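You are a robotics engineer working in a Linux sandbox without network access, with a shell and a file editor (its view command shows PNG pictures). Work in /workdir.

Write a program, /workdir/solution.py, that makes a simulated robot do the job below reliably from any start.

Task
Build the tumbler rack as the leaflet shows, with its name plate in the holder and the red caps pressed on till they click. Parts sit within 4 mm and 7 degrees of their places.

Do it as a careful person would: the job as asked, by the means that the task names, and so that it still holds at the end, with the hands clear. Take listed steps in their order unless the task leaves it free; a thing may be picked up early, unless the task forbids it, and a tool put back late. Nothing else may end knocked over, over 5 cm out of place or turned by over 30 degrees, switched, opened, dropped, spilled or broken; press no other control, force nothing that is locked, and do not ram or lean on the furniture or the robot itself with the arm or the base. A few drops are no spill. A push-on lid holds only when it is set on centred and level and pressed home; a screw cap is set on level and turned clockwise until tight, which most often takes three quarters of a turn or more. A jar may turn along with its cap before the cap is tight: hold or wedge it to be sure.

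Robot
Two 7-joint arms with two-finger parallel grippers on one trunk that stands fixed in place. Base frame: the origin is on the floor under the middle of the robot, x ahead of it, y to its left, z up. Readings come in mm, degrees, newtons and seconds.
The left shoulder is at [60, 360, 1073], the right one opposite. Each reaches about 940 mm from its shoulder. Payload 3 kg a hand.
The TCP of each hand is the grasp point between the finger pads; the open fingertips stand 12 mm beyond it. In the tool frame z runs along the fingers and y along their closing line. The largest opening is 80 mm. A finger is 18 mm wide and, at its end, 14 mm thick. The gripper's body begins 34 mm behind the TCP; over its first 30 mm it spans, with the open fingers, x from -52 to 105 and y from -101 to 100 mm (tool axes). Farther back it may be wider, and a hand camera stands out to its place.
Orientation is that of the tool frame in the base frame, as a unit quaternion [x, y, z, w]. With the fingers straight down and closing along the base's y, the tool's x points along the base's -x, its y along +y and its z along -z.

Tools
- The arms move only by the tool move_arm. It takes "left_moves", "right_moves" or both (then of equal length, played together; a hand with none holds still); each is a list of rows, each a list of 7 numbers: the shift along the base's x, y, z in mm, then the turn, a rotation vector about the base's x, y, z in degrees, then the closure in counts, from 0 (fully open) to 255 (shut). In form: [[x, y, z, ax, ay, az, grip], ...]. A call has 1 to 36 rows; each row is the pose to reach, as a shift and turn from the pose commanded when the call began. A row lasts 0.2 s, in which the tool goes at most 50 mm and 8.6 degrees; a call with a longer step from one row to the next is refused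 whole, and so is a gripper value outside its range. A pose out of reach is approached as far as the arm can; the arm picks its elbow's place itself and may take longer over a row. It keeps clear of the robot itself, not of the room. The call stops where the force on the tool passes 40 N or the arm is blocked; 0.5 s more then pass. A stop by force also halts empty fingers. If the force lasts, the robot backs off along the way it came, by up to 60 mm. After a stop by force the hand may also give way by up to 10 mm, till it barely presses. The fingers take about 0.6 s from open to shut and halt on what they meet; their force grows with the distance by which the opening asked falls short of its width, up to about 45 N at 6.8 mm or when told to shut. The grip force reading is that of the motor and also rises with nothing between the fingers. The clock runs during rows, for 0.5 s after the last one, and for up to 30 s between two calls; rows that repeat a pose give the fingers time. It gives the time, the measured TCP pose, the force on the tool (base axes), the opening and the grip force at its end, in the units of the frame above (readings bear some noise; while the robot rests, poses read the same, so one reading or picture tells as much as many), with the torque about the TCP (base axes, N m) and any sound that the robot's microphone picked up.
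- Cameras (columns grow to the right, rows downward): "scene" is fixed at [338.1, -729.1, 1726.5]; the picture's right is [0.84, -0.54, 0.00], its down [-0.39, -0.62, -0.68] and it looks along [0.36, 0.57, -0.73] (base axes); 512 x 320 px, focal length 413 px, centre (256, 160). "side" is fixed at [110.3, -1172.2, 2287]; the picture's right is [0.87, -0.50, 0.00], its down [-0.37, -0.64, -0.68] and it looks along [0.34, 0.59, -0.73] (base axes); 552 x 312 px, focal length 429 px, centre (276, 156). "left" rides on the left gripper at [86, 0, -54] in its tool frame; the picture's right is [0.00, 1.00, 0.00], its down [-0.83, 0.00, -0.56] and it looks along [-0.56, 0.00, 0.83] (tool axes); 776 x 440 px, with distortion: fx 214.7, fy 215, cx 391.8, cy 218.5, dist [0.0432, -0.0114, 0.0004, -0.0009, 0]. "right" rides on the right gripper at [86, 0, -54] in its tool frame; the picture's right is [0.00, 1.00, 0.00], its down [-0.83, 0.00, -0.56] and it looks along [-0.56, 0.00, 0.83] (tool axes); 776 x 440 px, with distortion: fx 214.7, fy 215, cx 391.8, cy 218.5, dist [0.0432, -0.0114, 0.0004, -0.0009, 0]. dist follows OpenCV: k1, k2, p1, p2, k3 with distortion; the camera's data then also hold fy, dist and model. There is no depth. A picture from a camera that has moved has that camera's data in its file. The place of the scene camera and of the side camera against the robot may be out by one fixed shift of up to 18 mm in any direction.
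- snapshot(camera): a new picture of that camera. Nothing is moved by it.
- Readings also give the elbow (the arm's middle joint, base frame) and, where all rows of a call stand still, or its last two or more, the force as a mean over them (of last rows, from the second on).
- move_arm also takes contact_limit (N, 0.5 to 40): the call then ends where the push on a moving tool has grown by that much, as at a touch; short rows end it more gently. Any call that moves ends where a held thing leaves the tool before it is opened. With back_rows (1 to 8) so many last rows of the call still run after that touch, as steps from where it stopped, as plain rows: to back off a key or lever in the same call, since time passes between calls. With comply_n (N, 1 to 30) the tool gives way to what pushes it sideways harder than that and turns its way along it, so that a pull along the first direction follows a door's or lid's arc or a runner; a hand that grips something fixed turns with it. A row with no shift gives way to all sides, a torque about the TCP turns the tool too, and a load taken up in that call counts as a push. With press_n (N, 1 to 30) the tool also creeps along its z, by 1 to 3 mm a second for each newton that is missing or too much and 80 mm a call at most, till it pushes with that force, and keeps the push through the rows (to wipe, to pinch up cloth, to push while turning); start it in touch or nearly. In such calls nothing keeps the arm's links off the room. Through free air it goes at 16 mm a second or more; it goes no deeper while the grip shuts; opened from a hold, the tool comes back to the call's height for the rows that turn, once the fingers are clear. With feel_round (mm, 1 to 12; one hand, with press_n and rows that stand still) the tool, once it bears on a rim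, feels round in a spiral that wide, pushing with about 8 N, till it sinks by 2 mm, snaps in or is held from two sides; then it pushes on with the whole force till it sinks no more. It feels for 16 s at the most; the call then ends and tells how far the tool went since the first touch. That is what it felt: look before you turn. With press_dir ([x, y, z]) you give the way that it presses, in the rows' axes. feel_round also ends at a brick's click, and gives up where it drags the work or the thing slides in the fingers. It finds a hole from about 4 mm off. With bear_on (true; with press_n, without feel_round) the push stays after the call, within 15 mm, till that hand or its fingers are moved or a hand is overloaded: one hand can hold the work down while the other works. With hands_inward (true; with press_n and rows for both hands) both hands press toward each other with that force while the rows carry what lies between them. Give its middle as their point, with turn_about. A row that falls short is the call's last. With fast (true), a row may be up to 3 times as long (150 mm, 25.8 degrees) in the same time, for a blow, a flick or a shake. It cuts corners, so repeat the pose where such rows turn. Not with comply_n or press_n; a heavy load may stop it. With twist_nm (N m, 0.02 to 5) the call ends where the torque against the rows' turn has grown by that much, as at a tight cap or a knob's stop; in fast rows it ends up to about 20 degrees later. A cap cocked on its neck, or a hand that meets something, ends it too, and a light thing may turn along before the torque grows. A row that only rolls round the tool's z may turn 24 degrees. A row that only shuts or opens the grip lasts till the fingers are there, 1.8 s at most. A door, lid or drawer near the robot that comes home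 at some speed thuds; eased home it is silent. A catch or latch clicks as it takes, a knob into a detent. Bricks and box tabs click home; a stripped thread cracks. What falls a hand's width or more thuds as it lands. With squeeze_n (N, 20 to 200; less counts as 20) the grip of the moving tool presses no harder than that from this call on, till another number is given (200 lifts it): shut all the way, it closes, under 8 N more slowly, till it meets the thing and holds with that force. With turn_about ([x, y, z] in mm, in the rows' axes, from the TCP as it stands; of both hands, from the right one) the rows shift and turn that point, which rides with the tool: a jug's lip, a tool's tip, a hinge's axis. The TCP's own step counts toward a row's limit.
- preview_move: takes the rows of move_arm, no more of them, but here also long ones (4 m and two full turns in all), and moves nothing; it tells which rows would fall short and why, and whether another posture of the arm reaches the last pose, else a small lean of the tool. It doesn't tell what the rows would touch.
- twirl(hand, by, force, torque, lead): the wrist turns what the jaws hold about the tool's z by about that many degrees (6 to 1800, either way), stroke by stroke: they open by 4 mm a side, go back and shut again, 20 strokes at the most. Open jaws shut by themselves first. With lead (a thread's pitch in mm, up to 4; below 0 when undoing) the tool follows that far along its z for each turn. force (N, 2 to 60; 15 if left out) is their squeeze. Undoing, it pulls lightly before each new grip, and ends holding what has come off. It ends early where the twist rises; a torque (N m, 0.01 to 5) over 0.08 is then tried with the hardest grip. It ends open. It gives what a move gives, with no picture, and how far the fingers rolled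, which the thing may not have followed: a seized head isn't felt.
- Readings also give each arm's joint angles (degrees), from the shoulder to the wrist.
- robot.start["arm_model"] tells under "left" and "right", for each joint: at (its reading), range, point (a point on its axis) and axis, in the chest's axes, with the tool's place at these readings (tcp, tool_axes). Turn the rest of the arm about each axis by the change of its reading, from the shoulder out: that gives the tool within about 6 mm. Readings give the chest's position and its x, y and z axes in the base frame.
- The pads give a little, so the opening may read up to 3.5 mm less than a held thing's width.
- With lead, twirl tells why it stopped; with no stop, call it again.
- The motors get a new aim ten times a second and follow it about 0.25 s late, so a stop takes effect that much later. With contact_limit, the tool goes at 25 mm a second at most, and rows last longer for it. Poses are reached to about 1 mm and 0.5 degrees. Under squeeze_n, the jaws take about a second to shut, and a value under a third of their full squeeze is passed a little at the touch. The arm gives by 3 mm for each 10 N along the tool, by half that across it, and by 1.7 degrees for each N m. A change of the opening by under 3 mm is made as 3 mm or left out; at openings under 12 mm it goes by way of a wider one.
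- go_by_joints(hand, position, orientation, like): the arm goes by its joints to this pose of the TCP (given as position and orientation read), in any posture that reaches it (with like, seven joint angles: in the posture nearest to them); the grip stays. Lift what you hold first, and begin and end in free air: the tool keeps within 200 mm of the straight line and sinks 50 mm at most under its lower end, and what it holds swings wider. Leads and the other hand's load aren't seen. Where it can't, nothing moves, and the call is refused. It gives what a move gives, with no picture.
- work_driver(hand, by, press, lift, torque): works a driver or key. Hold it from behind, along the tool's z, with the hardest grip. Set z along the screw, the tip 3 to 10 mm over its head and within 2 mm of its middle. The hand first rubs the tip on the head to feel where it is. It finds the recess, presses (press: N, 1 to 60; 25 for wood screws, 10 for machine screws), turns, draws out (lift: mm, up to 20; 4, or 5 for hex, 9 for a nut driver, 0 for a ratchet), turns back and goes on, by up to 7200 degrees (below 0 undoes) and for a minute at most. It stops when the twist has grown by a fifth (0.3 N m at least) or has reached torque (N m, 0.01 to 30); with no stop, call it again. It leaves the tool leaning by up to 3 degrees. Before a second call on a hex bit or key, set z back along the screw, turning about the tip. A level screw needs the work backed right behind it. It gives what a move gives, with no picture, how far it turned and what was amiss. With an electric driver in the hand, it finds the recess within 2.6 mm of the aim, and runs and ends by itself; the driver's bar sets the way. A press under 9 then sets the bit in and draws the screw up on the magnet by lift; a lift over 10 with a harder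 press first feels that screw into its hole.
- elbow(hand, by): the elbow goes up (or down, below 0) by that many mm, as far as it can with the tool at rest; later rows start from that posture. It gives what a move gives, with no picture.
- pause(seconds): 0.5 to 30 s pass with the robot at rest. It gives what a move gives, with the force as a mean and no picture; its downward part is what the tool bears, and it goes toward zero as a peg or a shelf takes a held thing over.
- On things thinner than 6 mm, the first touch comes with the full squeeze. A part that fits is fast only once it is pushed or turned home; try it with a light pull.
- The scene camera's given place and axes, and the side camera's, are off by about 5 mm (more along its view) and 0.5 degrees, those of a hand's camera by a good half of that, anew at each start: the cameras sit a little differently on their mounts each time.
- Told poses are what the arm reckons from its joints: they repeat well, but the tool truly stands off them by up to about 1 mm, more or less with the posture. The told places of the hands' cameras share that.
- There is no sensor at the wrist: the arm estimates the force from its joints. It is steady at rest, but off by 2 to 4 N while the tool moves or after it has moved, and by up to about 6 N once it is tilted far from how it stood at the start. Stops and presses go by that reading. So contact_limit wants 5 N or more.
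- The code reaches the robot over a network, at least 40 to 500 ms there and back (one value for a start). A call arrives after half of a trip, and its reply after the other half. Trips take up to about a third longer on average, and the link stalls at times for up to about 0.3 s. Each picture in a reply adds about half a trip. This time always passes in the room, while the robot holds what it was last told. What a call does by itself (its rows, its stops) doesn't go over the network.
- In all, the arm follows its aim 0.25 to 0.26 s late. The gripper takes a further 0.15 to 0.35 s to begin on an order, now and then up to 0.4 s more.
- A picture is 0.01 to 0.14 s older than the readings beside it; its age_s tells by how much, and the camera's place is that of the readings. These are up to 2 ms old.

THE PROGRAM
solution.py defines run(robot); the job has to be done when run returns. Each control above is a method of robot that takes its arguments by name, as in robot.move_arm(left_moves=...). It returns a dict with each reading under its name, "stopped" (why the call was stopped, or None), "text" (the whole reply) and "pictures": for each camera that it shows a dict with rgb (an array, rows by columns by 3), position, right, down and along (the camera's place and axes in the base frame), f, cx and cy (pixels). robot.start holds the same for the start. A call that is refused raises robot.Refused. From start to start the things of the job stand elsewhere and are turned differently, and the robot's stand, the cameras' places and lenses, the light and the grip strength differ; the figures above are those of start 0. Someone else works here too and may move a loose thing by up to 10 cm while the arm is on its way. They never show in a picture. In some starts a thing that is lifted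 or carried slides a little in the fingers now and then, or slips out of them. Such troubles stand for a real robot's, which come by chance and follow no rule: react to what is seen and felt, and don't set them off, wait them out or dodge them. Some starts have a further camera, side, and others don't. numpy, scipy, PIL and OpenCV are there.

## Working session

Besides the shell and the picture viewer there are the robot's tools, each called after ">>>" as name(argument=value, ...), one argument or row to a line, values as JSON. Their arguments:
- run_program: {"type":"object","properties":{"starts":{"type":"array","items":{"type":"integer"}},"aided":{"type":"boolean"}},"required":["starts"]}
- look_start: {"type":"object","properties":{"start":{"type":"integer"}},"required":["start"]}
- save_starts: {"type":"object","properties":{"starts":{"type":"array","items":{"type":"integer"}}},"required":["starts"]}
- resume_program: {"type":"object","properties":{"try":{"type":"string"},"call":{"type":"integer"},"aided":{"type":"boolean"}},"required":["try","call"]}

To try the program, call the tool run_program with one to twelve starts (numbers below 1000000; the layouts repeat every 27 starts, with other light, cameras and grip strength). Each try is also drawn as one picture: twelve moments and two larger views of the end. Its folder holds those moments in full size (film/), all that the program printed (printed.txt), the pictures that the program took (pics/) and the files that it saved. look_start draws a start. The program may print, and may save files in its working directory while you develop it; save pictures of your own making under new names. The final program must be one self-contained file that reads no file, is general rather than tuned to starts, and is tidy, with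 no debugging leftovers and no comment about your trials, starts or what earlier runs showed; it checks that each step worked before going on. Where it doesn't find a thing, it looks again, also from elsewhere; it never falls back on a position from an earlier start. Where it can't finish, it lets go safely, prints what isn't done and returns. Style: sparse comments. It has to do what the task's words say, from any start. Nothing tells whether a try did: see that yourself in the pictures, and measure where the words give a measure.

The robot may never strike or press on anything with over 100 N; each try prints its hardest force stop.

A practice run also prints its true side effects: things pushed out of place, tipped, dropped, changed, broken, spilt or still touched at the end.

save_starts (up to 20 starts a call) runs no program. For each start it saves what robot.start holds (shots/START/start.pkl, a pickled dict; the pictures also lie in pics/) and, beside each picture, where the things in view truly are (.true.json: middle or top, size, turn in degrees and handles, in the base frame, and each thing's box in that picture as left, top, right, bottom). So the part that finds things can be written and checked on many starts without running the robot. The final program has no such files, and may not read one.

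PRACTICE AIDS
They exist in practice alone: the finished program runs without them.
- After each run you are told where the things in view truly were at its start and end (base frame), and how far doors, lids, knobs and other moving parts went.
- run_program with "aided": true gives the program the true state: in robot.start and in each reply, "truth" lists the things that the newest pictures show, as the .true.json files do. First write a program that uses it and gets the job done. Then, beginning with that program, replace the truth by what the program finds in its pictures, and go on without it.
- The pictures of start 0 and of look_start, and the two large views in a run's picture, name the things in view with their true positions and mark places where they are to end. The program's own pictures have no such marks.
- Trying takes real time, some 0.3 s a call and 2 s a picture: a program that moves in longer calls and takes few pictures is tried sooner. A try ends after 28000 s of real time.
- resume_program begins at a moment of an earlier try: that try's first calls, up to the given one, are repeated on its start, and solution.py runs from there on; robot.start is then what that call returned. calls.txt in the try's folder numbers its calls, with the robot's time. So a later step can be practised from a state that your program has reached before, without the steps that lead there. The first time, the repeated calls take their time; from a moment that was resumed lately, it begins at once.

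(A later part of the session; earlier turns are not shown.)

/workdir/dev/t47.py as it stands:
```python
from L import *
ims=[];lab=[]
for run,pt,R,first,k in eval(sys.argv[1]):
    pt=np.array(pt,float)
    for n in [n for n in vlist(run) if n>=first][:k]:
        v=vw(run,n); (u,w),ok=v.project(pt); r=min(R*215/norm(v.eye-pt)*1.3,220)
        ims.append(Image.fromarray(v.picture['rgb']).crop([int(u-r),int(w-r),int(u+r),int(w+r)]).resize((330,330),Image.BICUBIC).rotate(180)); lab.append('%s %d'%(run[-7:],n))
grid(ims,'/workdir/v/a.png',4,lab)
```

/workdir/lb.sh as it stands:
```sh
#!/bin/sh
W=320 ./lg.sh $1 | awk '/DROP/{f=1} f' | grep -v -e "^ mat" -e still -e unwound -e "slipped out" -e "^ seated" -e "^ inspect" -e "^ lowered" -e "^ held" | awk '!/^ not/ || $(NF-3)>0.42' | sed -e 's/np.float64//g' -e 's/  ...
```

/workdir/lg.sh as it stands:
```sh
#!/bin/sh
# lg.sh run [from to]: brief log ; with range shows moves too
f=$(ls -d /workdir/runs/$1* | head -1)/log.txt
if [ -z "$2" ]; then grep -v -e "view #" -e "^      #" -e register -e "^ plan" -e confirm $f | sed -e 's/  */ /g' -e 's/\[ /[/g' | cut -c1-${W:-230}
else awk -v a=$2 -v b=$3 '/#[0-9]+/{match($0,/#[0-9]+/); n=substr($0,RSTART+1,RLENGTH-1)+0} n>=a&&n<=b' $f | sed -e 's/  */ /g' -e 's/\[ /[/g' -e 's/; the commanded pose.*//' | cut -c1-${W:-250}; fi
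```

>>> run_program(
  starts=[1,2,5,10,14,16,20,23],
)

```text
start 1: the program ran to its end; ended at 1375 s after 641 calls; force stops 0; side effects: none; picture: runs/033_start1/film.png
truly, at the start (base frame, mm): rack floor middle [777.0, 3.0, 752.0], turned -91.0 degrees; corner post middle [813.0, -328.0, 801.0], turned 75.0 degrees; corner post middle [791.0, -441.0, 793.0], turned -58.0 degrees; corner post middle [904.0, -313.0, 801.0], turned -91.0 degrees; corner post middle [810.0, -247.0, 801.0], turned -83.0 degrees; rack wall middle [775.0, 443.0, 788.0], turned 0.0 degrees; rack wall middle [775.0, 412.0, 788.0], turned 0.0 degrees; rack wall middle [775.0, 381.0, 788.0], turned 0.0 degrees; rack wall middle [775.0, 350.0, 788.0], turned 0.0 degrees; lower divider middle [775.0, 319.0, 787.0], turned 0.0 degrees; upper divider middle [775.0, 257.0, 787.0], turned 0.0 degrees; lower divider middle [775.0, 288.0, 787.0], turned 0.0 degrees; upper divider middle [775.0, 226.0, 787.0], turned 0.0 degrees; name plate middle [685.0, -285.0, 773.0], turned -90.0 degrees; post cap middle [829.0, -185.0, 755.0], turned -63.0 degrees; post cap middle [920.0, -391.0, 755.0], turned -43.0 degrees
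truly, at the end (base frame, mm): rack floor middle [688.0, 0.0, 752.0], turned -89.0 degrees; corner post middle [816.0, -116.0, 800.0], turned 91.0 degrees; corner post middle [576.0, 116.0, 800.0], turned -89.0 degrees; corner post middle [579.0, -120.0, 800.0], turned -89.0 degrees; corner post middle [812.0, 120.0, 800.0], turned -89.0 degrees; rack wall middle [697.0, -118.0, 804.0], turned 1.0 degrees; rack wall middle [577.0, -2.0, 804.0], turned -89.0 degrees; rack wall middle [694.0, 119.0, 804.0], turned 1.0 degrees; rack wall middle [814.0, 2.0, 804.0], turned -89.0 degrees; lower divider middle [735.0, 1.0, 803.0], turned -89.0 degrees; upper divider middle [696.0, -40.0, 803.0], turned 1.0 degrees; lower divider middle [656.0, -1.0, 803.0], turned -89.0 degrees; upper divider middle [696.0, 40.0, 803.0], turned 1.0 degrees; name plate middle [553.0, -1.0, 771.0], turned -90.0 degrees; post cap middle [816.0, -116.0, 852.0], turned -73.0 degrees; post cap middle [576.0, 116.0, 852.0], turned -44.0 degrees
Setback: the rack wall slipped out.
Setback: the post cap slipped out.
Setback: the rack is not seen.
Setback: no way is found to bring the next post cap to its place.
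Setback: no way is found to bring the next post cap to its place.
Setback: no way is found to bring the next post cap to its place.
Setback: no way is found to bring the next post cap to its place.
Giving up: too many tries have failed.
Not fitted: 1 x post cap

start 2: the program ran to its end; ended at 896 s after 502 calls; force stops 0; side effects: none; picture: runs/033_start2/film.png
truly, at the start (base frame, mm): rack floor middle [776.0, 39.0, 752.0], turned -92.0 degrees; corner post middle [865.0, -192.0, 803.0], turned -90.0 degrees; corner post middle [943.0, -341.0, 793.0], turned 19.0 degrees; corner post middle [936.0, -420.0, 793.0], turned -22.0 degrees; corner post middle [790.0, -445.0, 793.0], turned -80.0 degrees; rack wall middle [793.0, 451.0, 788.0], turned -5.0 degrees; rack wall middle [790.0, 420.0, 788.0], turned -5.0 degrees; rack wall middle [787.0, 389.0, 788.0], turned -5.0 degrees; rack wall middle [785.0, 358.0, 788.0], turned -5.0 degrees; lower divider middle [782.0, 327.0, 787.0], turned -5.0 degrees; upper divider middle [777.0, 265.0, 787.0], turned -5.0 degrees; lower divider middle [779.0, 296.0, 787.0], turned -5.0 degrees; upper divider middle [774.0, 234.0, 787.0], turned -5.0 degrees; name plate middle [685.0, -285.0, 773.0], turned -90.0 degrees; post cap middle [762.0, -194.0, 755.0], turned 39.0 degrees; post cap middle [830.0, -289.0, 755.0], turned 33.0 degrees
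truly, at the end (base frame, mm): rack floor middle [691.0, 1.0, 752.0], turned -88.0 degrees; corner post middle [813.0, 123.0, 800.0], turned -88.0 degrees; corner post middle [577.0, 117.0, 800.0], turned 92.0 degrees; corner post middle [583.0, -120.0, 800.0], turned 92.0 degrees; corner post middle [819.0, -114.0, 800.0], turned -89.0 degrees; rack wall middle [817.0, 4.0, 804.0], turned -88.0 degrees; rack wall middle [696.0, 119.0, 804.0], turned 1.0 degrees; rack wall middle [580.0, -1.0, 804.0], turned -88.0 degrees; rack wall middle [702.0, -117.0, 804.0], turned 1.0 degrees; lower divider middle [658.0, 0.0, 803.0], turned -89.0 degrees; upper divider middle [699.0, -38.0, 803.0], turned 1.0 degrees; lower divider middle [737.0, 2.0, 803.0], turned -89.0 degrees; upper divider middle [696.0, 41.0, 803.0], turned 1.0 degrees; name plate middle [556.0, -2.0, 771.0], turned -89.0 degrees; post cap middle [819.0, -114.0, 852.0], turned 34.0 degrees; post cap middle [577.0, 117.0, 852.0], turned 31.0 degrees
Setback: an arm was stopped.
Setback: the rack wall slipped out.
Setback: the rack wall slipped out.
Setback: the rack wall slipped out.
Setback: the fingers did not get round the rack wall.
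Setback: the lower divider slipped out.
Setback: the upper divider slipped out.
Setback: the post cap slipped out.
Setback: the post cap slipped out.
The rack is built.

start 5: the program ran to its end; ended at 966 s after 558 calls; force stops 0; side effects: gr cap1 on the floor; picture: runs/033_start5/film.png
truly, at the start (base frame, mm): rack floor middle [775.0, -25.0, 752.0], turned -90.0 degrees; corner post middle [826.0, -220.0, 801.0], turned -4.0 degrees; corner post middle [816.0, -479.0, 793.0], turned -59.0 degrees; corner post middle [955.0, -463.0, 793.0], turned 86.0 degrees; corner post middle [773.0, -426.0, 801.0], turned -92.0 degrees; rack wall middle [779.0, 402.0, 788.0], turned 1.0 degrees; rack wall middle [779.0, 371.0, 788.0], turned 1.0 degrees; rack wall middle [780.0, 340.0, 788.0], turned 1.0 degrees; rack wall middle [781.0, 309.0, 788.0], turned 1.0 degrees; lower divider middle [781.0, 278.0, 787.0], turned 1.0 degrees; upper divider middle [782.0, 216.0, 787.0], turned 1.0 degrees; lower divider middle [782.0, 247.0, 787.0], turned 1.0 degrees; upper divider middle [783.0, 185.0, 787.0], turned 1.0 degrees; name plate middle [685.0, -335.0, 773.0], turned -90.0 degrees; post cap middle [824.0, -281.0, 755.0], turned 85.0 degrees; post cap middle [774.0, -369.0, 755.0], turned 159.0 degrees
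truly, at the end (base frame, mm): rack floor middle [694.0, 0.0, 752.0], turned -88.0 degrees; corner post middle [823.0, -113.0, 800.0], turned 1.0 degrees; corner post middle [580.0, 115.0, 800.0], turned -88.0 degrees; corner post middle [587.0, -121.0, 800.0], turned -178.0 degrees; corner post middle [816.0, 123.0, 800.0], turned -89.0 degrees; rack wall middle [583.0, -3.0, 804.0], turned -88.0 degrees; rack wall middle [699.0, 119.0, 804.0], turned 2.0 degrees; rack wall middle [705.0, -117.0, 804.0], turned 2.0 degrees; rack wall middle [820.0, 5.0, 804.0], turned -88.0 degrees; lower divider middle [741.0, 2.0, 803.0], turned -88.0 degrees; upper divider middle [703.0, -39.0, 803.0], turned 2.0 degrees; lower divider middle [663.0, -1.0, 803.0], turned -88.0 degrees; upper divider middle [700.0, 39.0, 803.0], turned 2.0 degrees; name plate middle [560.0, -3.0, 771.0], turned -88.0 degrees; post cap middle [816.0, 123.0, 852.0], turned 100.0 degrees; post cap middle [820.0, -157.0, 7.0], turned -137.0 degrees
Setback: the name plate slipped out.
Setback: the corner post slipped out.
Setback: the rack wall slipped out.
Setback: the upper divider slipped out.
Setback: the post cap slipped out.
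Setback: the post cap slipped out.
Setback: the post cap slipped out.
Setback: the post cap slipped out.
Setback: no way is found to bring the next post cap to its place.
Setback: no way is found to bring the next post cap to its place.
Setback: no way is found to bring the next post cap to its place.
Setback: no way is found to bring the next post cap to its place.
Giving up: too many tries have failed.
Not fitted: 1 x post cap

start 10: the program ran to its end; ended at 851 s after 460 calls; force stops 0; side effects: none; picture: runs/033_start10/film.png
truly, at the start (base frame, mm): rack floor middle [771.0, -8.0, 752.0], turned -97.0 degrees; corner post middle [791.0, -264.0, 801.0], turned -74.0 degrees; corner post middle [788.0, -433.0, 801.0], turned 22.0 degrees; corner post middle [873.0, -480.0, 793.0], turned 17.0 degrees; corner post middle [865.0, -428.0, 803.0], turned -90.0 degrees; rack wall middle [775.0, 409.0, 788.0], turned -3.0 degrees; rack wall middle [774.0, 378.0, 788.0], turned -3.0 degrees; rack wall middle [772.0, 347.0, 788.0], turned -3.0 degrees; rack wall middle [771.0, 316.0, 788.0], turned -3.0 degrees; lower divider middle [769.0, 285.0, 787.0], turned -3.0 degrees; upper divider middle [767.0, 223.0, 787.0], turned -3.0 degrees; lower divider middle [768.0, 254.0, 787.0], turned -3.0 degrees; upper divider middle [765.0, 192.0, 787.0], turned -3.0 degrees; name plate middle [685.0, -335.0, 773.0], turned -90.0 degrees; post cap middle [765.0, -211.0, 755.0], turned -75.0 degrees; post cap middle [763.0, -316.0, 755.0], turned -69.0 degrees
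truly, at the end (base frame, mm): rack floor middle [692.0, 0.0, 752.0], turned -90.0 degrees; corner post middle [818.0, 117.0, 800.0], turned -90.0 degrees; corner post middle [816.0, -119.0, 800.0], turned -1.0 degrees; corner post middle [580.0, -117.0, 800.0], turned 89.0 degrees; corner post middle [582.0, 119.0, 800.0], turned -1.0 degrees; rack wall middle [582.0, 0.0, 804.0], turned -91.0 degrees; rack wall middle [700.0, 117.0, 804.0], turned 0.0 degrees; rack wall middle [698.0, -118.0, 804.0], turned 0.0 degrees; rack wall middle [817.0, -1.0, 804.0], turned -90.0 degrees; lower divider middle [739.0, -1.0, 803.0], turned -90.0 degrees; upper divider middle [699.0, -39.0, 803.0], turned 0.0 degrees; lower divider middle [660.0, 0.0, 803.0], turned -90.0 degrees; upper divider middle [699.0, 39.0, 803.0], turned 0.0 degrees; name plate middle [557.0, 1.0, 771.0], turned -91.0 degrees; post cap middle [582.0, 119.0, 852.0], turned -71.0 degrees; post cap middle [816.0, -119.0, 852.0], turned -66.0 degrees
Setback: the name plate slipped out.
Setback: the rack wall slipped out.
Setback: the upper divider slipped out.
Setback: the upper divider slipped out.
Setback: the post cap slipped out.
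Setback: no way is found to bring the next post cap to its place.
The rack is built.

start 14: the program ran to its end; ended at 964 s after 498 calls; force stops 0; side effects: none; picture: runs/033_start14/film.png
truly, at the start (base frame, mm): rack floor middle [773.0, 45.0, 752.0], turned -84.0 degrees; corner post middle [781.0, -187.0, 801.0], turned -163.0 degrees; corner post middle [941.0, -399.0, 793.0], turned -123.0 degrees; corner post middle [845.0, -443.0, 793.0], turned 96.0 degrees; corner post middle [940.0, -304.0, 793.0], turned 95.0 degrees; rack wall middle [765.0, 456.0, 788.0], turned -1.0 degrees; rack wall middle [764.0, 425.0, 788.0], turned -1.0 degrees; rack wall middle [764.0, 394.0, 788.0], turned -1.0 degrees; rack wall middle [763.0, 363.0, 788.0], turned -1.0 degrees; lower divider middle [763.0, 332.0, 787.0], turned -1.0 degrees; upper divider middle [762.0, 270.0, 787.0], turned -1.0 degrees; lower divider middle [762.0, 301.0, 787.0], turned -1.0 degrees; upper divider middle [761.0, 239.0, 787.0], turned -1.0 degrees; name plate middle [685.0, -285.0, 773.0], turned -90.0 degrees; post cap middle [768.0, -445.0, 747.0], turned 10.0 degrees; post cap middle [815.0, -265.0, 755.0], turned -175.0 degrees
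truly, at the end (base frame, mm): rack floor middle [695.0, 7.0, 752.0], turned -84.0 degrees; corner post middle [807.0, 138.0, 800.0], turned -174.0 degrees; corner post middle [598.0, -122.0, 800.0], turned -86.0 degrees; corner post middle [572.0, 112.0, 800.0], turned -175.0 degrees; corner post middle [833.0, -97.0, 800.0], turned 96.0 degrees; rack wall middle [586.0, -5.0, 804.0], turned -84.0 degrees; rack wall middle [691.0, 126.0, 804.0], turned 6.0 degrees; rack wall middle [820.0, 20.0, 804.0], turned -84.0 degrees; rack wall middle [715.0, -110.0, 804.0], turned 6.0 degrees; lower divider middle [742.0, 12.0, 803.0], turned -84.0 degrees; upper divider middle [707.0, -32.0, 803.0], turned 6.0 degrees; lower divider middle [664.0, 4.0, 803.0], turned -84.0 degrees; upper divider middle [698.0, 46.0, 803.0], turned 6.0 degrees; name plate middle [561.0, -7.0, 771.0], turned -83.0 degrees; post cap middle [572.0, 112.0, 852.0], turned 75.0 degrees; post cap middle [833.0, -97.0, 852.0], turned -177.0 degrees
Setback: the rack wall slipped out.
Setback: the rack wall slipped out.
Setback: the rack wall slipped out.
Setback: the fingers did not get round the rack wall.
Setback: the lower divider slipped out.
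Setback: the upper divider slipped out.
The rack is built.

start 16: the program ran to its end; ended at 1878 s after 861 calls; force stops 0; side effects: none; picture: runs/033_start16/film.png
truly, at the start (base frame, mm): rack floor middle [771.0, 23.0, 752.0], turned -90.0 degrees; corner post middle [897.0, -439.0, 793.0], turned -80.0 degrees; corner post middle [788.0, -308.0, 801.0], turned -30.0 degrees; corner post middle [954.0, -358.0, 793.0], turned 89.0 degrees; corner post middle [865.0, -378.0, 803.0], turned -90.0 degrees; rack wall middle [775.0, 443.0, 788.0], turned 0.0 degrees; rack wall middle [775.0, 412.0, 788.0], turned 0.0 degrees; rack wall middle [775.0, 381.0, 788.0], turned 0.0 degrees; rack wall middle [775.0, 350.0, 788.0], turned 0.0 degrees; lower divider middle [775.0, 319.0, 787.0], turned 0.0 degrees; upper divider middle [775.0, 257.0, 787.0], turned 0.0 degrees; lower divider middle [775.0, 288.0, 787.0], turned 0.0 degrees; upper divider middle [775.0, 226.0, 787.0], turned 0.0 degrees; name plate middle [685.0, -285.0, 773.0], turned -90.0 degrees; post cap middle [765.0, -428.0, 752.0], turned -85.0 degrees; post cap middle [836.0, -437.0, 747.0], turned 65.0 degrees
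truly, at the end (base frame, mm): rack floor middle [691.0, 3.0, 752.0], turned -89.0 degrees; corner post middle [578.0, 120.0, 800.0], turned -89.0 degrees; corner post middle [814.0, 123.0, 800.0], turned 1.0 degrees; corner post middle [582.0, -117.0, 800.0], turned -179.0 degrees; corner post middle [818.0, -113.0, 800.0], turned -90.0 degrees; rack wall middle [580.0, 1.0, 804.0], turned -89.0 degrees; rack wall middle [697.0, 122.0, 804.0], turned 1.0 degrees; rack wall middle [700.0, -115.0, 804.0], turned 1.0 degrees; rack wall middle [816.0, 5.0, 804.0], turned -89.0 degrees; lower divider middle [659.0, 2.0, 803.0], turned -89.0 degrees; upper divider middle [699.0, -37.0, 803.0], turned 1.0 degrees; lower divider middle [737.0, 4.0, 803.0], turned 91.0 degrees; upper divider middle [698.0, 42.0, 803.0], turned -179.0 degrees; name plate middle [556.0, 2.0, 771.0], turned -90.0 degrees; post cap middle [814.0, 123.0, 852.0], turned -24.0 degrees; post cap middle [578.0, 120.0, 852.0], turned 69.0 degrees
Setback: the rack wall slipped out.
Setback: the rack wall slipped out.
Setback: the lower divider slipped out.
Setback: the fingers did not get round the lower divider.
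Setback: the lower divider slipped out.
Setback: the fingers did not get round the lower divider.
Setback: the fingers did not get round the lower divider.
Setback: the fingers did not get round the lower divider.
Setback: no way is found to bring the next upper divider to its place.
Setback: the post cap is no longer where it was.
Setback: the post cap slipped out.
Setback: the post cap slipped out.
Setback: the post cap is no longer where it was.
Setback: the post cap is no longer where it was.
Setback: no way is found to bring the next post cap to its place.
Setback: no way is found to bring the next post cap to its place.
Setback: no way is found to bring the next post cap to its place.
Setback: no way is found to bring the next post cap to its place.
Giving up: too many tries have failed.
Not fitted: 1 x post cap

start 20: the program ran to its end; ended at 914 s after 524 calls; force stops 0; side effects: none; picture: runs/033_start20/film.png
truly, at the start (base frame, mm): rack floor middle [786.0, 82.0, 752.0], turned -90.0 degrees; corner post middle [865.0, -142.0, 803.0], turned -90.0 degrees; corner post middle [865.0, -204.0, 803.0], turned -90.0 degrees; corner post middle [941.0, -278.0, 793.0], turned -78.0 degrees; corner post middle [825.0, -375.0, 793.0], turned -77.0 degrees; rack wall middle [775.0, 493.0, 788.0], turned 0.0 degrees; rack wall middle [775.0, 462.0, 788.0], turned 0.0 degrees; rack wall middle [775.0, 431.0, 788.0], turned 0.0 degrees; rack wall middle [775.0, 400.0, 788.0], turned 0.0 degrees; lower divider middle [775.0, 369.0, 787.0], turned 0.0 degrees; upper divider middle [775.0, 307.0, 787.0], turned 0.0 degrees; lower divider middle [775.0, 338.0, 787.0], turned 0.0 degrees; upper divider middle [775.0, 276.0, 787.0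], turned 0.0 degrees; name plate middle [685.0, -235.0, 773.0], turned -90.0 degrees; post cap middle [786.0, -127.0, 755.0], turned -8.0 degrees; post cap middle [775.0, -204.0, 755.0], turned -90.0 degrees
truly, at the end (base frame, mm): rack floor middle [696.0, 46.0, 752.0], turned -89.0 degrees; corner post middle [584.0, 163.0, 800.0], turned -89.0 degrees; corner post middle [822.0, -70.0, 800.0], turned -88.0 degrees; corner post middle [586.0, -73.0, 800.0], turned 1.0 degrees; corner post middle [819.0, 166.0, 800.0], turned -89.0 degrees; rack wall middle [702.0, 164.0, 804.0], turned 1.0 degrees; rack wall middle [585.0, 45.0, 804.0], turned -90.0 degrees; rack wall middle [704.0, -72.0, 804.0], turned 0.0 degrees; rack wall middle [821.0, 48.0, 804.0], turned -89.0 degrees; lower divider middle [742.0, 46.0, 803.0], turned -89.0 degrees; upper divider middle [703.0, 6.0, 803.0], turned 1.0 degrees; lower divider middle [663.0, 45.0, 803.0], turned -89.0 degrees; upper divider middle [702.0, 85.0, 803.0], turned 1.0 degrees; name plate middle [560.0, 44.0, 771.0], turned -90.0 degrees; post cap middle [586.0, -73.0, 852.0], turned -7.0 degrees; post cap middle [822.0, -70.0, 852.0], turned -128.0 degrees
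Setback: the rack wall slipped out.
Setback: the lower divider slipped out.
Setback: the lower divider slipped out.
Setback: the post cap slipped out.
Setback: the fingers did not get round the post cap.
Setback: the fingers did not get round the post cap.
The rack is built.

start 23: the program ran to its end; ended at 1201 s after 663 calls; force stops 0; side effects: none; picture: runs/033_start23/film.png
truly, at the start (base frame, mm): rack floor middle [776.0, -77.0, 752.0], turned -84.0 degrees; corner post middle [865.0, -292.0, 803.0], turned -90.0 degrees; corner post middle [865.0, -354.0, 803.0], turned -90.0 degrees; corner post middle [920.0, -526.0, 793.0], turned 155.0 degrees; corner post middle [801.0, -536.0, 793.0], turned 136.0 degrees; rack wall middle [781.0, 341.0, 788.0], turned 0.0 degrees; rack wall middle [781.0, 310.0, 788.0], turned 0.0 degrees; rack wall middle [781.0, 279.0, 788.0], turned 0.0 degrees; rack wall middle [781.0, 248.0, 788.0], turned 0.0 degrees; lower divider middle [781.0, 217.0, 787.0], turned 0.0 degrees; upper divider middle [781.0, 155.0, 787.0], turned 0.0 degrees; lower divider middle [781.0, 186.0, 787.0], turned 0.0 degrees; upper divider middle [781.0, 124.0, 787.0], turned 0.0 degrees; name plate middle [685.0, -385.0, 773.0], turned -90.0 degrees; post cap middle [775.0, -292.0, 755.0], turned -90.0 degrees; post cap middle [933.0, -439.0, 753.0], turned 132.0 degrees
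truly, at the end (base frame, mm): rack floor middle [708.0, -48.0, 752.0], turned -91.0 degrees; corner post middle [599.0, 72.0, 800.0], turned -89.0 degrees; corner post middle [832.0, -168.0, 800.0], turned -91.0 degrees; corner post middle [596.0, -165.0, 800.0], turned 178.0 degrees; corner post middle [835.0, 68.0, 800.0], turned 179.0 degrees; rack wall middle [717.0, 70.0, 804.0], turned -1.0 degrees; rack wall middle [715.0, -167.0, 804.0], turned -1.0 degrees; rack wall middle [598.0, -47.0, 804.0], turned -91.0 degrees; rack wall middle [834.0, -50.0, 804.0], turned -91.0 degrees; lower divider middle [677.0, -49.0, 803.0], turned -90.0 degrees; upper divider middle [716.0, -89.0, 803.0], turned -1.0 degrees; lower divider middle [755.0, -50.0, 803.0], turned -90.0 degrees; upper divider middle [716.0, -10.0, 803.0], turned -1.0 degrees; name plate middle [573.0, -46.0, 771.0], turned -91.0 degrees; post cap middle [835.0, 68.0, 852.0], turned -84.0 degrees; post cap middle [598.0, 270.0, 747.0], turned -174.0 degrees
Setback: the name plate slipped out.
Setback: the corner post slipped out.
Setback: the corner post slipped out.
Setback: the rack is not seen.
Setback: the rack wall slipped out.
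Setback: the lower divider slipped out.
Setback: the lower divider slipped out.
Setback: the fingers did not get round the lower divider.
Setback: the fingers did not get round the lower divider.
Setback: the fingers did not get round the lower divider.
Setback: the upper divider slipped out.
Setback: the post cap is no longer where it was.
Setback: the post cap slipped out.
Setback: the rack is not seen.
Setback: the rack is not seen.
Setback: the rack is not seen.
Setback: the rack is not seen.
Giving up: too many tries have failed.
Not fitted: 2 x post cap
```

```bash
cd /workdir; for r in 1 5 16 23; do echo "== $r"; W2=190 ./lb.sh 033_start$r/ | awk '/post cap/{f=1} f' | grep -e cap -e SETBACK | awk '/PLAN post cap/{g=1} g' | grep -v " not " | head -34; done
```

```text
== 1
== 5
== 16
== 23grep: /workdir/runs/033_start1/calls.txt/log.txt: Not a directory
grep: /workdir/runs/033_start5/calls.txt/log.txt: Not a directory
grep: /workdir/runs/033_start16/calls.txt/log.txt: Not a directory
grep: /workdir/runs/033_start23/calls.txt/log.txt: Not a directory
```

```bash
cd /workdir; for r in 1 5 23; do echo "== $r"; W2=190 ./lb.sh 033_start$r | awk '/DROP ..post cap/{g=1} g' | grep -e cap -e SETBACK | grep -v " not " | head -18; done
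```

```text
== 1
317 DROP ('post cap', 4) 18 [809.8 66.9 873.3] yaw 28.4 tilt 0.6
328 PLAN post cap right 210.60 from [863.3 -439.3 740.6] yaw -1.3 tilt 0.0 seat grasp [0. 0. 16.8] (34, 52) [-31. -17. 0. 119.] [18. -30. 0. 211.] 37.77 11.91
384 PLAN post cap right 205.84 from [829.3 -185. 748.2] yaw -17.3 tilt 0.0 seat grasp [0. 0. 13.8] (34, 52) [0. -0. 0. 148.] [0. 0. -0. 136.] 10.80 13.64
433 PLAN post cap right 200.00 from [920.5 -391. 748.3] yaw -0.4 tilt 0.0 to [901.2 -396.1 748.3] yaw -0.4 tilt 0.0 SHOVE grasp [5.8 3.5 32.2] (0, 0) [-19. -33. 0. 120.] [-19. -33. 0. 120.] 
471  found post cap [901.9 -395.9 748.2] yaw 17.3 tilt 0.0 0.88 61 0.94 0 []
471 PLAN post cap right 206.61 from [901.9 -395.9 748.2] yaw 17.3 tilt 0.0 seat grasp [0. 0. 16.8] (34, 52) [-24. -26. 0. 137.] [-24. -25. 0. 136.] 23.22 101.33
519 SETBACK no way is found to bring the next post cap to its place 
550 SETBACK no way is found to bring the next post cap to its place 
579 SETBACK no way is found to bring the next post cap to its place 
609 SETBACK no way is found to bring the next post cap to its place 
== 5
325 DROP ('post cap', 4) 11 [794.2 -122.6 872.2] yaw 16.3 tilt 1.1
336  found post cap [783.3 -181.1 753.3] yaw 8.5 tilt 179.9 0.87 118 0.93 0 []
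336 PLAN post cap right 207.43 from [824. -280.7 748.1] yaw 0.2 tilt 0.0 seat grasp [0. 0. 16.8] (34, 52) [0. -40. 0. 180.] [12. -38. 0. 197.] 115.28 11.86
360 PLAN post cap right 203.39 from [760.6 -486.9 740.5] yaw 1.8 tilt 0.0 seat grasp [0. 0. 15.2] (34, 52) [-10. -3. 0. -73.] [0. -10. 0. 2.] 99.18 38.70
360 DROP ('post cap', 3) 1 [773. -409.7 768.9] yaw 17.1 tilt 1.3
372  found post cap [767.2 -444.4 747.9] yaw 16.4 tilt 0.0 0.90 110 1.00 0 []
372 PLAN post cap right 202.68 from [767.2 -444.4 747.9] yaw 16.4 tilt 0.0 seat grasp [0. 0. 15.2] (34, 52) [0. -10. 0. 1.] [0. -10. 0. 2.] 117.13 37.56
395 PLAN post cap right 213.19 from [939. -378. 745.1] yaw 12.8 tilt 10.9 seat grasp [-6.3 1.7 16.6] (34, 52) [-3. -34. 0. 178.] [1. -45. 0. 182.] 6.94 191.63
395 DROP ('post cap', 2) 10 [732.3 -221.8 828.1] yaw 14.8 tilt 5.5
406  found post cap [739.7 -228.1 748.4] yaw -16.7 tilt 0.0 0.90 116 0.99 0 []
406 PLAN post cap right 201.57 from [739.7 -228.1 748.4] yaw -16.7 tilt 0.0 seat grasp [0. 0. 13.8] (34, 52) [0. -0. 0. 73.] [0. -0. 0. 77.] 106.06 102.41
429 PLAN post cap right 220.34 from [783.3 -181.1 753.3] yaw 8.5 tilt 179.9 to [680. -206.5 1030. ] yaw 0.0 tilt 90.0 HANDOVER grasp [0. -0. 0.2] (34, 52) [-0. 0. 0. 84.] [90. -0. 0. -5.] 52
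429 DROP ('post cap', 1) 11 [724. -195.5 936.8] yaw -29.5 tilt 127.5
439 SETBACK no way is found to bring the next post cap to its place 
469 SETBACK no way is found to bring the next post cap to its place 
498 SETBACK no way is found to bring the next post cap to its place 
527 SETBACK no way is found to bring the next post cap to its place 
== 23
520 DROP ('post cap', 2) 20 [616.8 20.1 872.5] yaw -0.6 tilt 0.3
530 PLAN post cap right 200.00 from [932.9 -440.3 747.2] yaw -2.9 tilt 13.4 to [912.9 -440.3 747.2] yaw -2.9 tilt 13.4 SHOVE grasp [-5.5 -1.4 28.7] (0, 0) [0. -38. 0. 0.] [0. -38. 0. 0.] 12.
571  found post cap [915. -438.2 747.5] yaw -19.3 tilt 9.2 0.84 102 0.75 0 []
571 PLAN post cap right 205.47 from [915. -438.2 747.5] yaw -19.3 tilt 9.2 seat grasp [0. 0. 16.8] (34, 52) [-3. -29. 0. -3.] [27. -27. 0. 44.] 14.38 214.51
```

```bash
cd /workdir; W2=190 ./lb.sh 033_start16 | awk '/PLAN post cap/{g=1} g' | grep -e cap -e SETBACK | grep -v " not " | head -30; tail -45 runs/033_start23/log.txt | grep -v "^      " | cut -c1-150;  cd dev; python3 t47.py "[('033_start1',(740,40,800),150,318,4),('033_start23',(680,0,800),200,600,4),('033_start16',(740,0,800),200,835,4)]"
```

```text
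507 PLAN post cap right 206.66 from [765.2 -426.9 746.2] yaw -17.4 tilt 15.6 seat grasp [0. 0. 16.8] (34, 52) [-19. -18. 0. -66.] [10. -37. 0. 16.] 140.95 10.24
631 PLAN post cap left 202.99 from [585.4 -238.4 740. ] yaw 75.9 tilt 0.0 seat grasp [0. 0. 15.2] (34, 52) [-7. -7. 0. -44.] [-7. -7. 0. -44.] 33.24 47.44
631 SETBACK the post cap is no longer where it was 
636  found post cap [670.1 -190.7 748.5] yaw 4.0 tilt 0.0 0.95 115 0.98 0 []
636 PLAN post cap right 206.43 from [670.1 -190.7 748.5] yaw 4.0 tilt 0.0 seat grasp [-2.5 -2.5 16.8] (34, 52) [29. -25. 0. 49.] [10. -37. 0. 16.] 234.19 13.29
663 PLAN post cap right 202.52 from [761.6 -243.6 748.4] yaw 2.0 tilt 0.0 seat grasp [0. 0. 15.2] (34, 52) [5. -9. 0. 32.] [5. -9. 0. 31.] 116.12 44.48
684 PLAN post cap right 201.73 from [795.7 -375.9 748.6] yaw -2.9 tilt 0.0 seat grasp [0. 0. 13.8] (34, 52) [-0. -0. 0. 57.] [0. -0. 0. 61.] 63.28 102.11
684 DROP ('post cap', 2) 20 [595.2 78.3 872.8] yaw 0.7 tilt 0.1
695 PLAN post cap right 204.66 from [836.2 -437.7 740.7] yaw -16.5 tilt 0.0 seat grasp [0. 0. 16.2] (34, 52) [-19. -5. 0. 103.] [-19. -5. 0. 106.] 35.20 65.71
739  found post cap [636.6 -153.7 747.8] yaw -1.8 tilt 25.2 0.83 111 0.95 0 []
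739  found post cap [605.4 87.7 769.6] yaw 19.2 tilt 27.4 0.82 32 0.68 0 []
739 PLAN post cap right 7.30 from [636.6 -153.7 747.8] yaw -1.8 tilt 25.2 seat grasp [-0. -3.5 16.6] (34, 52) [20. -1. 0. -92.] [23. -39. 0. 211.] 201.84 209.03
739 SETBACK the post cap is no longer where it was 
759  found post cap [636.7 -152.4 747.6] yaw -1.1 tilt 20.5 0.86 77 0.89 0 []
759 PLAN post cap right 0.00 from [636.7 -152.4 747.6] yaw -1.1 tilt 20.5 to [626.7 -169.7 747.6] yaw -1.1 tilt 20.5 SHOVE grasp [6.6 -2.9 32.2] (0, 0) [23. -8. 0. -75.] [23. -8. 0. -75.] 21
759 SETBACK the post cap is no longer where it was 
771  found post cap [636.9 -153.2 748.1] yaw -0.2 tilt 24.0 0.87 109 0.98 0 []
771 PLAN post cap right 0.00 from [636.9 -153.2 748.1] yaw -0.2 tilt 24.0 to [626.9 -170.5 748.1] yaw -0.2 tilt 24.0 SHOVE grasp [9.9 -8.6 29.9] (0, 0) [29. -11. 0. 90.] [29. -11. 0. 90.] 22
785  found post cap [627.6 -163.8 748.2] yaw 2.5 tilt 0.0 0.89 104 0.99 0 []
785 PLAN post cap right 202.71 from [627.6 -163.8 748.2] yaw 2.5 tilt 0.0 seat grasp [0. 0. 16.2] (34, 52) [20. -4. 0. 77.] [19. -5. 0. 76.] 223.44 155.38
808 SETBACK no way is found to bring the next post cap to its place 
808  found post cap [608.4 98.4 764.1] yaw 19.7 tilt 0.0 0.88 32 0.85 0 []
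808 SETBACK no way is found to bring the next post cap to its place 
816  found post cap [608.3 98.4 764.1] yaw 23.5 tilt 0.0 0.87 39 0.86 0 []
816 SETBACK no way is found to bring the next post cap to its place 
829 SETBACK no way is found to bring the next post cap to its place 
  register left 0.70 0.62 1270 [-0.5  0.3 -0.1  0.1  0.1 -0.1]
  register right 0.50 0.53 506 [ 2.1 -2.   0.6 -0.1 -0.3  0.3]
SETBACK the rack is not seen 
  still 0.52 slid 0.52
  held 0.52 [51.6] 27 [-0.1 -0.1 -0.1  0.1 -0.6 -0.1] [1.3 0.7 0.7 0.7 2.3 0.8] [-0.  0.  0.]
 plan post cap right 0.30 from [598.7  71.8 900.3] yaw 29.1 tilt 0.3 to [598.1  73.  844. ] yaw 29.3 tilt 0.0 seat grasp [-0.  -0.1 15.9] (33, 80.0) [
  register left 0.69 0.62 1259 [-0.3 -0.1  1.  -0.1  0.1 -0.1]
  register right 0.49 0.52 506 [ 2.5 -1.6  0.4 -0.1 -0.3  0.5]
SETBACK the rack is not seen 
  still 0.56 slid 0.56
  held 0.56 [56.] 27 [-0.   0.  -0.1 -0.  -0.3  0. ] [1.3 0.6 0.7 0.7 2.1 0.8] [-0.  0.  0.]
 plan post cap right 0.30 from [597.9  72.6 899.7] yaw 29.6 tilt 0.2 to [598.   73.1 844. ] yaw 29.2 tilt 0.0 seat grasp [ 0.1 -0.1 15.8] (33, 80.0) [
  register left 0.69 0.62 1271 [-0.3 -0.2  0.7 -0.1  0.1  0.1]
  register right 0.50 0.52 508 [ 2.2 -2.2  0.6 -0.1 -0.3  0.2]
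SETBACK the rack is not seen 
  still 0.55 slid 0.55
  held 0.55 [55.2] 27 [ 0.2 -0.  -0.   0.1  0.3 -0. ] [1.3 0.7 0.7 0.7 2.3 0.8] [-0.  0. -0.]
```

View /workdir/v/a.png

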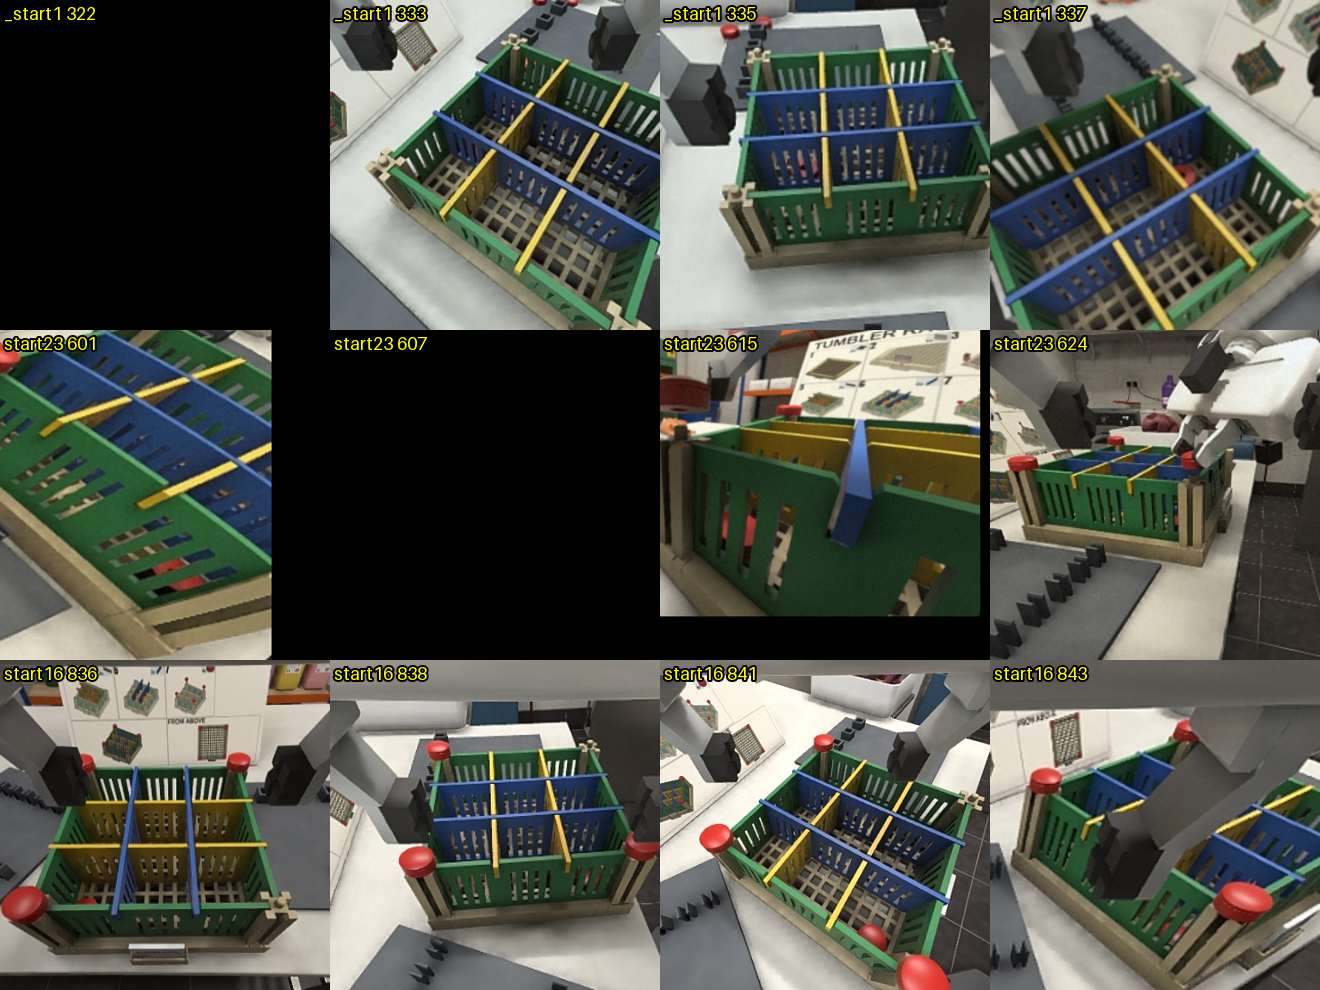

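```bash
cd /workdir; cat > dev/t59.py <<'E'
import glob,re,collections
picks=collections.Counter(); slips=collections.Counter()
for f in sorted(glob.glob('/workdir/runs/0[123]*/log.txt')):
    L=open(f).read().split('\n'); run=f.split('/')[3]
    for i,l in enumerate(L):
        m=re.match(r'PLAN (\w+ \w+)',l)
        if m and 'SHOVE' not in l: picks[m[1]]+=1
        m=re.match(r'SETBACK the (.*) slipped out',l)
        if m:
            drop=[x for x in L[i-3:i] if x.startswith('DROP')]
            if not drop: slips[m[1]]+=1
            if m[1]=='post cap':
                nxt=[x for x in L[i:] if 'found post cap' in x][:1]
                print(run,re.sub(' +',' ',drop[0][20:50] if drop else 'REAL '+L[i-1][:50]),'->',re.sub(' +',' ',nxt[0][17:70]) if nxt else None)
print(picks,slips)
E
python3 dev/t59.py
```

```text
023_start52 REAL #320 t500 r 16 [ 819.5 -130.8 889.7] [ 7. - -> [ 792. -324.4 748.1] yaw -21.4 tilt 0.1 0.91 117 0.
027_start64 REAL #340 t544 r 32 [584. 120.4 888.2] [ 0. -0.  -> [ 722.9 -288.2 748.3] yaw -1.8 tilt 0.0 0.84 111 0.9
029_start1  1 [ 819.6 -300.5 775.7] yaw  -> [ 820.4 -320.4 748.4] yaw 0.6 tilt 0.0 0.86 112 0.97
029_start12  12 [ 720.6 -138.7 848.1] yaw -> [ 722.4 -142.2 748.1] yaw 99.8 tilt 0.0 0.94 111 0.9
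029_start12 REAL #431 t752 r 19 [584.7 -75.6 891.7] [19. -5.  -> [ 659.5 -142.9 762.8] yaw 1.4 tilt 82.1 0.89 102 0.9
029_start15  0 [580.2 118.4 865.2] yaw -12 -> [579.7 117.5 845.9] yaw -0.7 tilt 0.7 0.79 105 0.98 1
029_start15  1 [ 802.6 -389.5 774.7] yaw  -> [ 829.1 -401. 747.9] yaw 0.1 tilt 0.0 0.90 111 0.98
032_start0  25 [816.4 124.4 874.4] yaw 77 -> [816.9 124.1 844.7] yaw -2.8 tilt 1.2 0.78 101 0.91 1
032_start0  8 [ 820.5 -124.7 875.6] yaw  -> [ 821.5 -143. 758.9] yaw 35.7 tilt 160.4 0.82 106 0
032_start0  3 [ 747.1 -275. 786.3] yaw  -> [ 751.6 -286.5 748.1] yaw 3.2 tilt 0.0 0.90 117 0.98
032_start0  24 [ 680.7 -204.2 1028.4] yaw -> [ 752.2 -157. 740. ] yaw 4.2 tilt 0.0 0.84 112 0.93
032_start17  8 [ 659.9 -239.2 816.1] yaw  -> [ 668.5 -247.8 755.6] yaw -1.8 tilt 27.0 0.89 107 1.
032_start22  0 [ 814.9 -128.2 865.9] yaw  -> [ 814.2 -128.6 846.6] yaw 0.7 tilt 2.4 0.86 106 0.93
033_start1  18 [809.8 66.9 873.3] yaw 28 -> [ 901.9 -395.9 748.2] yaw 17.3 tilt 0.0 0.88 61 0.94
033_start10  0 [ 817.1 -119.2 865.7] yaw  -> [ 817.1 -119.7 845.8] yaw 1.2 tilt 2.0 0.78 105 0.91
033_start16  20 [595.2 78.3 872.8] yaw 0. -> [ 636.6 -153.7 747.8] yaw -1.8 tilt 25.2 0.83 111 0.
033_start16 REAL #737 t1487 r 31 [578.1 119.2 890.8] [-19. - -> [ 636.6 -153.7 747.8] yaw -1.8 tilt 25.2 0.83 111 0.
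033_start2  4 [ 783.3 -264.6 817.8] yaw  -> [ 781.9 -274.3 748.4] yaw 1.9 tilt 0.0 0.92 114 0.99
033_start2  0 [ 844.3 -415.7 776.4] yaw  -> [ 844.7 -414.5 748.3] yaw 0.1 tilt 0.0 0.92 112 0.98
033_start20  9 [ 818.5 -222.9 812.9] yaw  -> [ 818.8 -226.5 747.9] yaw 0.2 tilt 0.1 0.91 109 0.99
033_start23  20 [616.8 20.1 872.5] yaw -0 -> [ 915. -438.2 747.5] yaw -19.3 tilt 9.2 0.84 102 0.
033_start5  11 [ 794.2 -122.6 872.2] yaw -> [ 783.3 -181.1 753.3] yaw 8.5 tilt 179.9 0.87 118 0.
033_start5  1 [ 773. -409.7 768.9] yaw  -> [ 767.2 -444.4 747.9] yaw 16.4 tilt 0.0 0.90 110 1.0
033_start5  10 [ 732.3 -221.8 828.1] yaw -> [ 739.7 -228.1 748.4] yaw -16.7 tilt 0.0 0.90 116 0.
033_start5  11 [ 724. -195.5 936.8] yaw -> None
Counter({'rack wall': 238, 'corner post': 216, 'post cap': 148, 'lower divider': 117, 'upper divider': 67, 'name plate': 65}) Counter({'rack wall': 7, 'lower divider': 5, 'name plate': 4, 'post cap': 4, 'corner post': 2})
```

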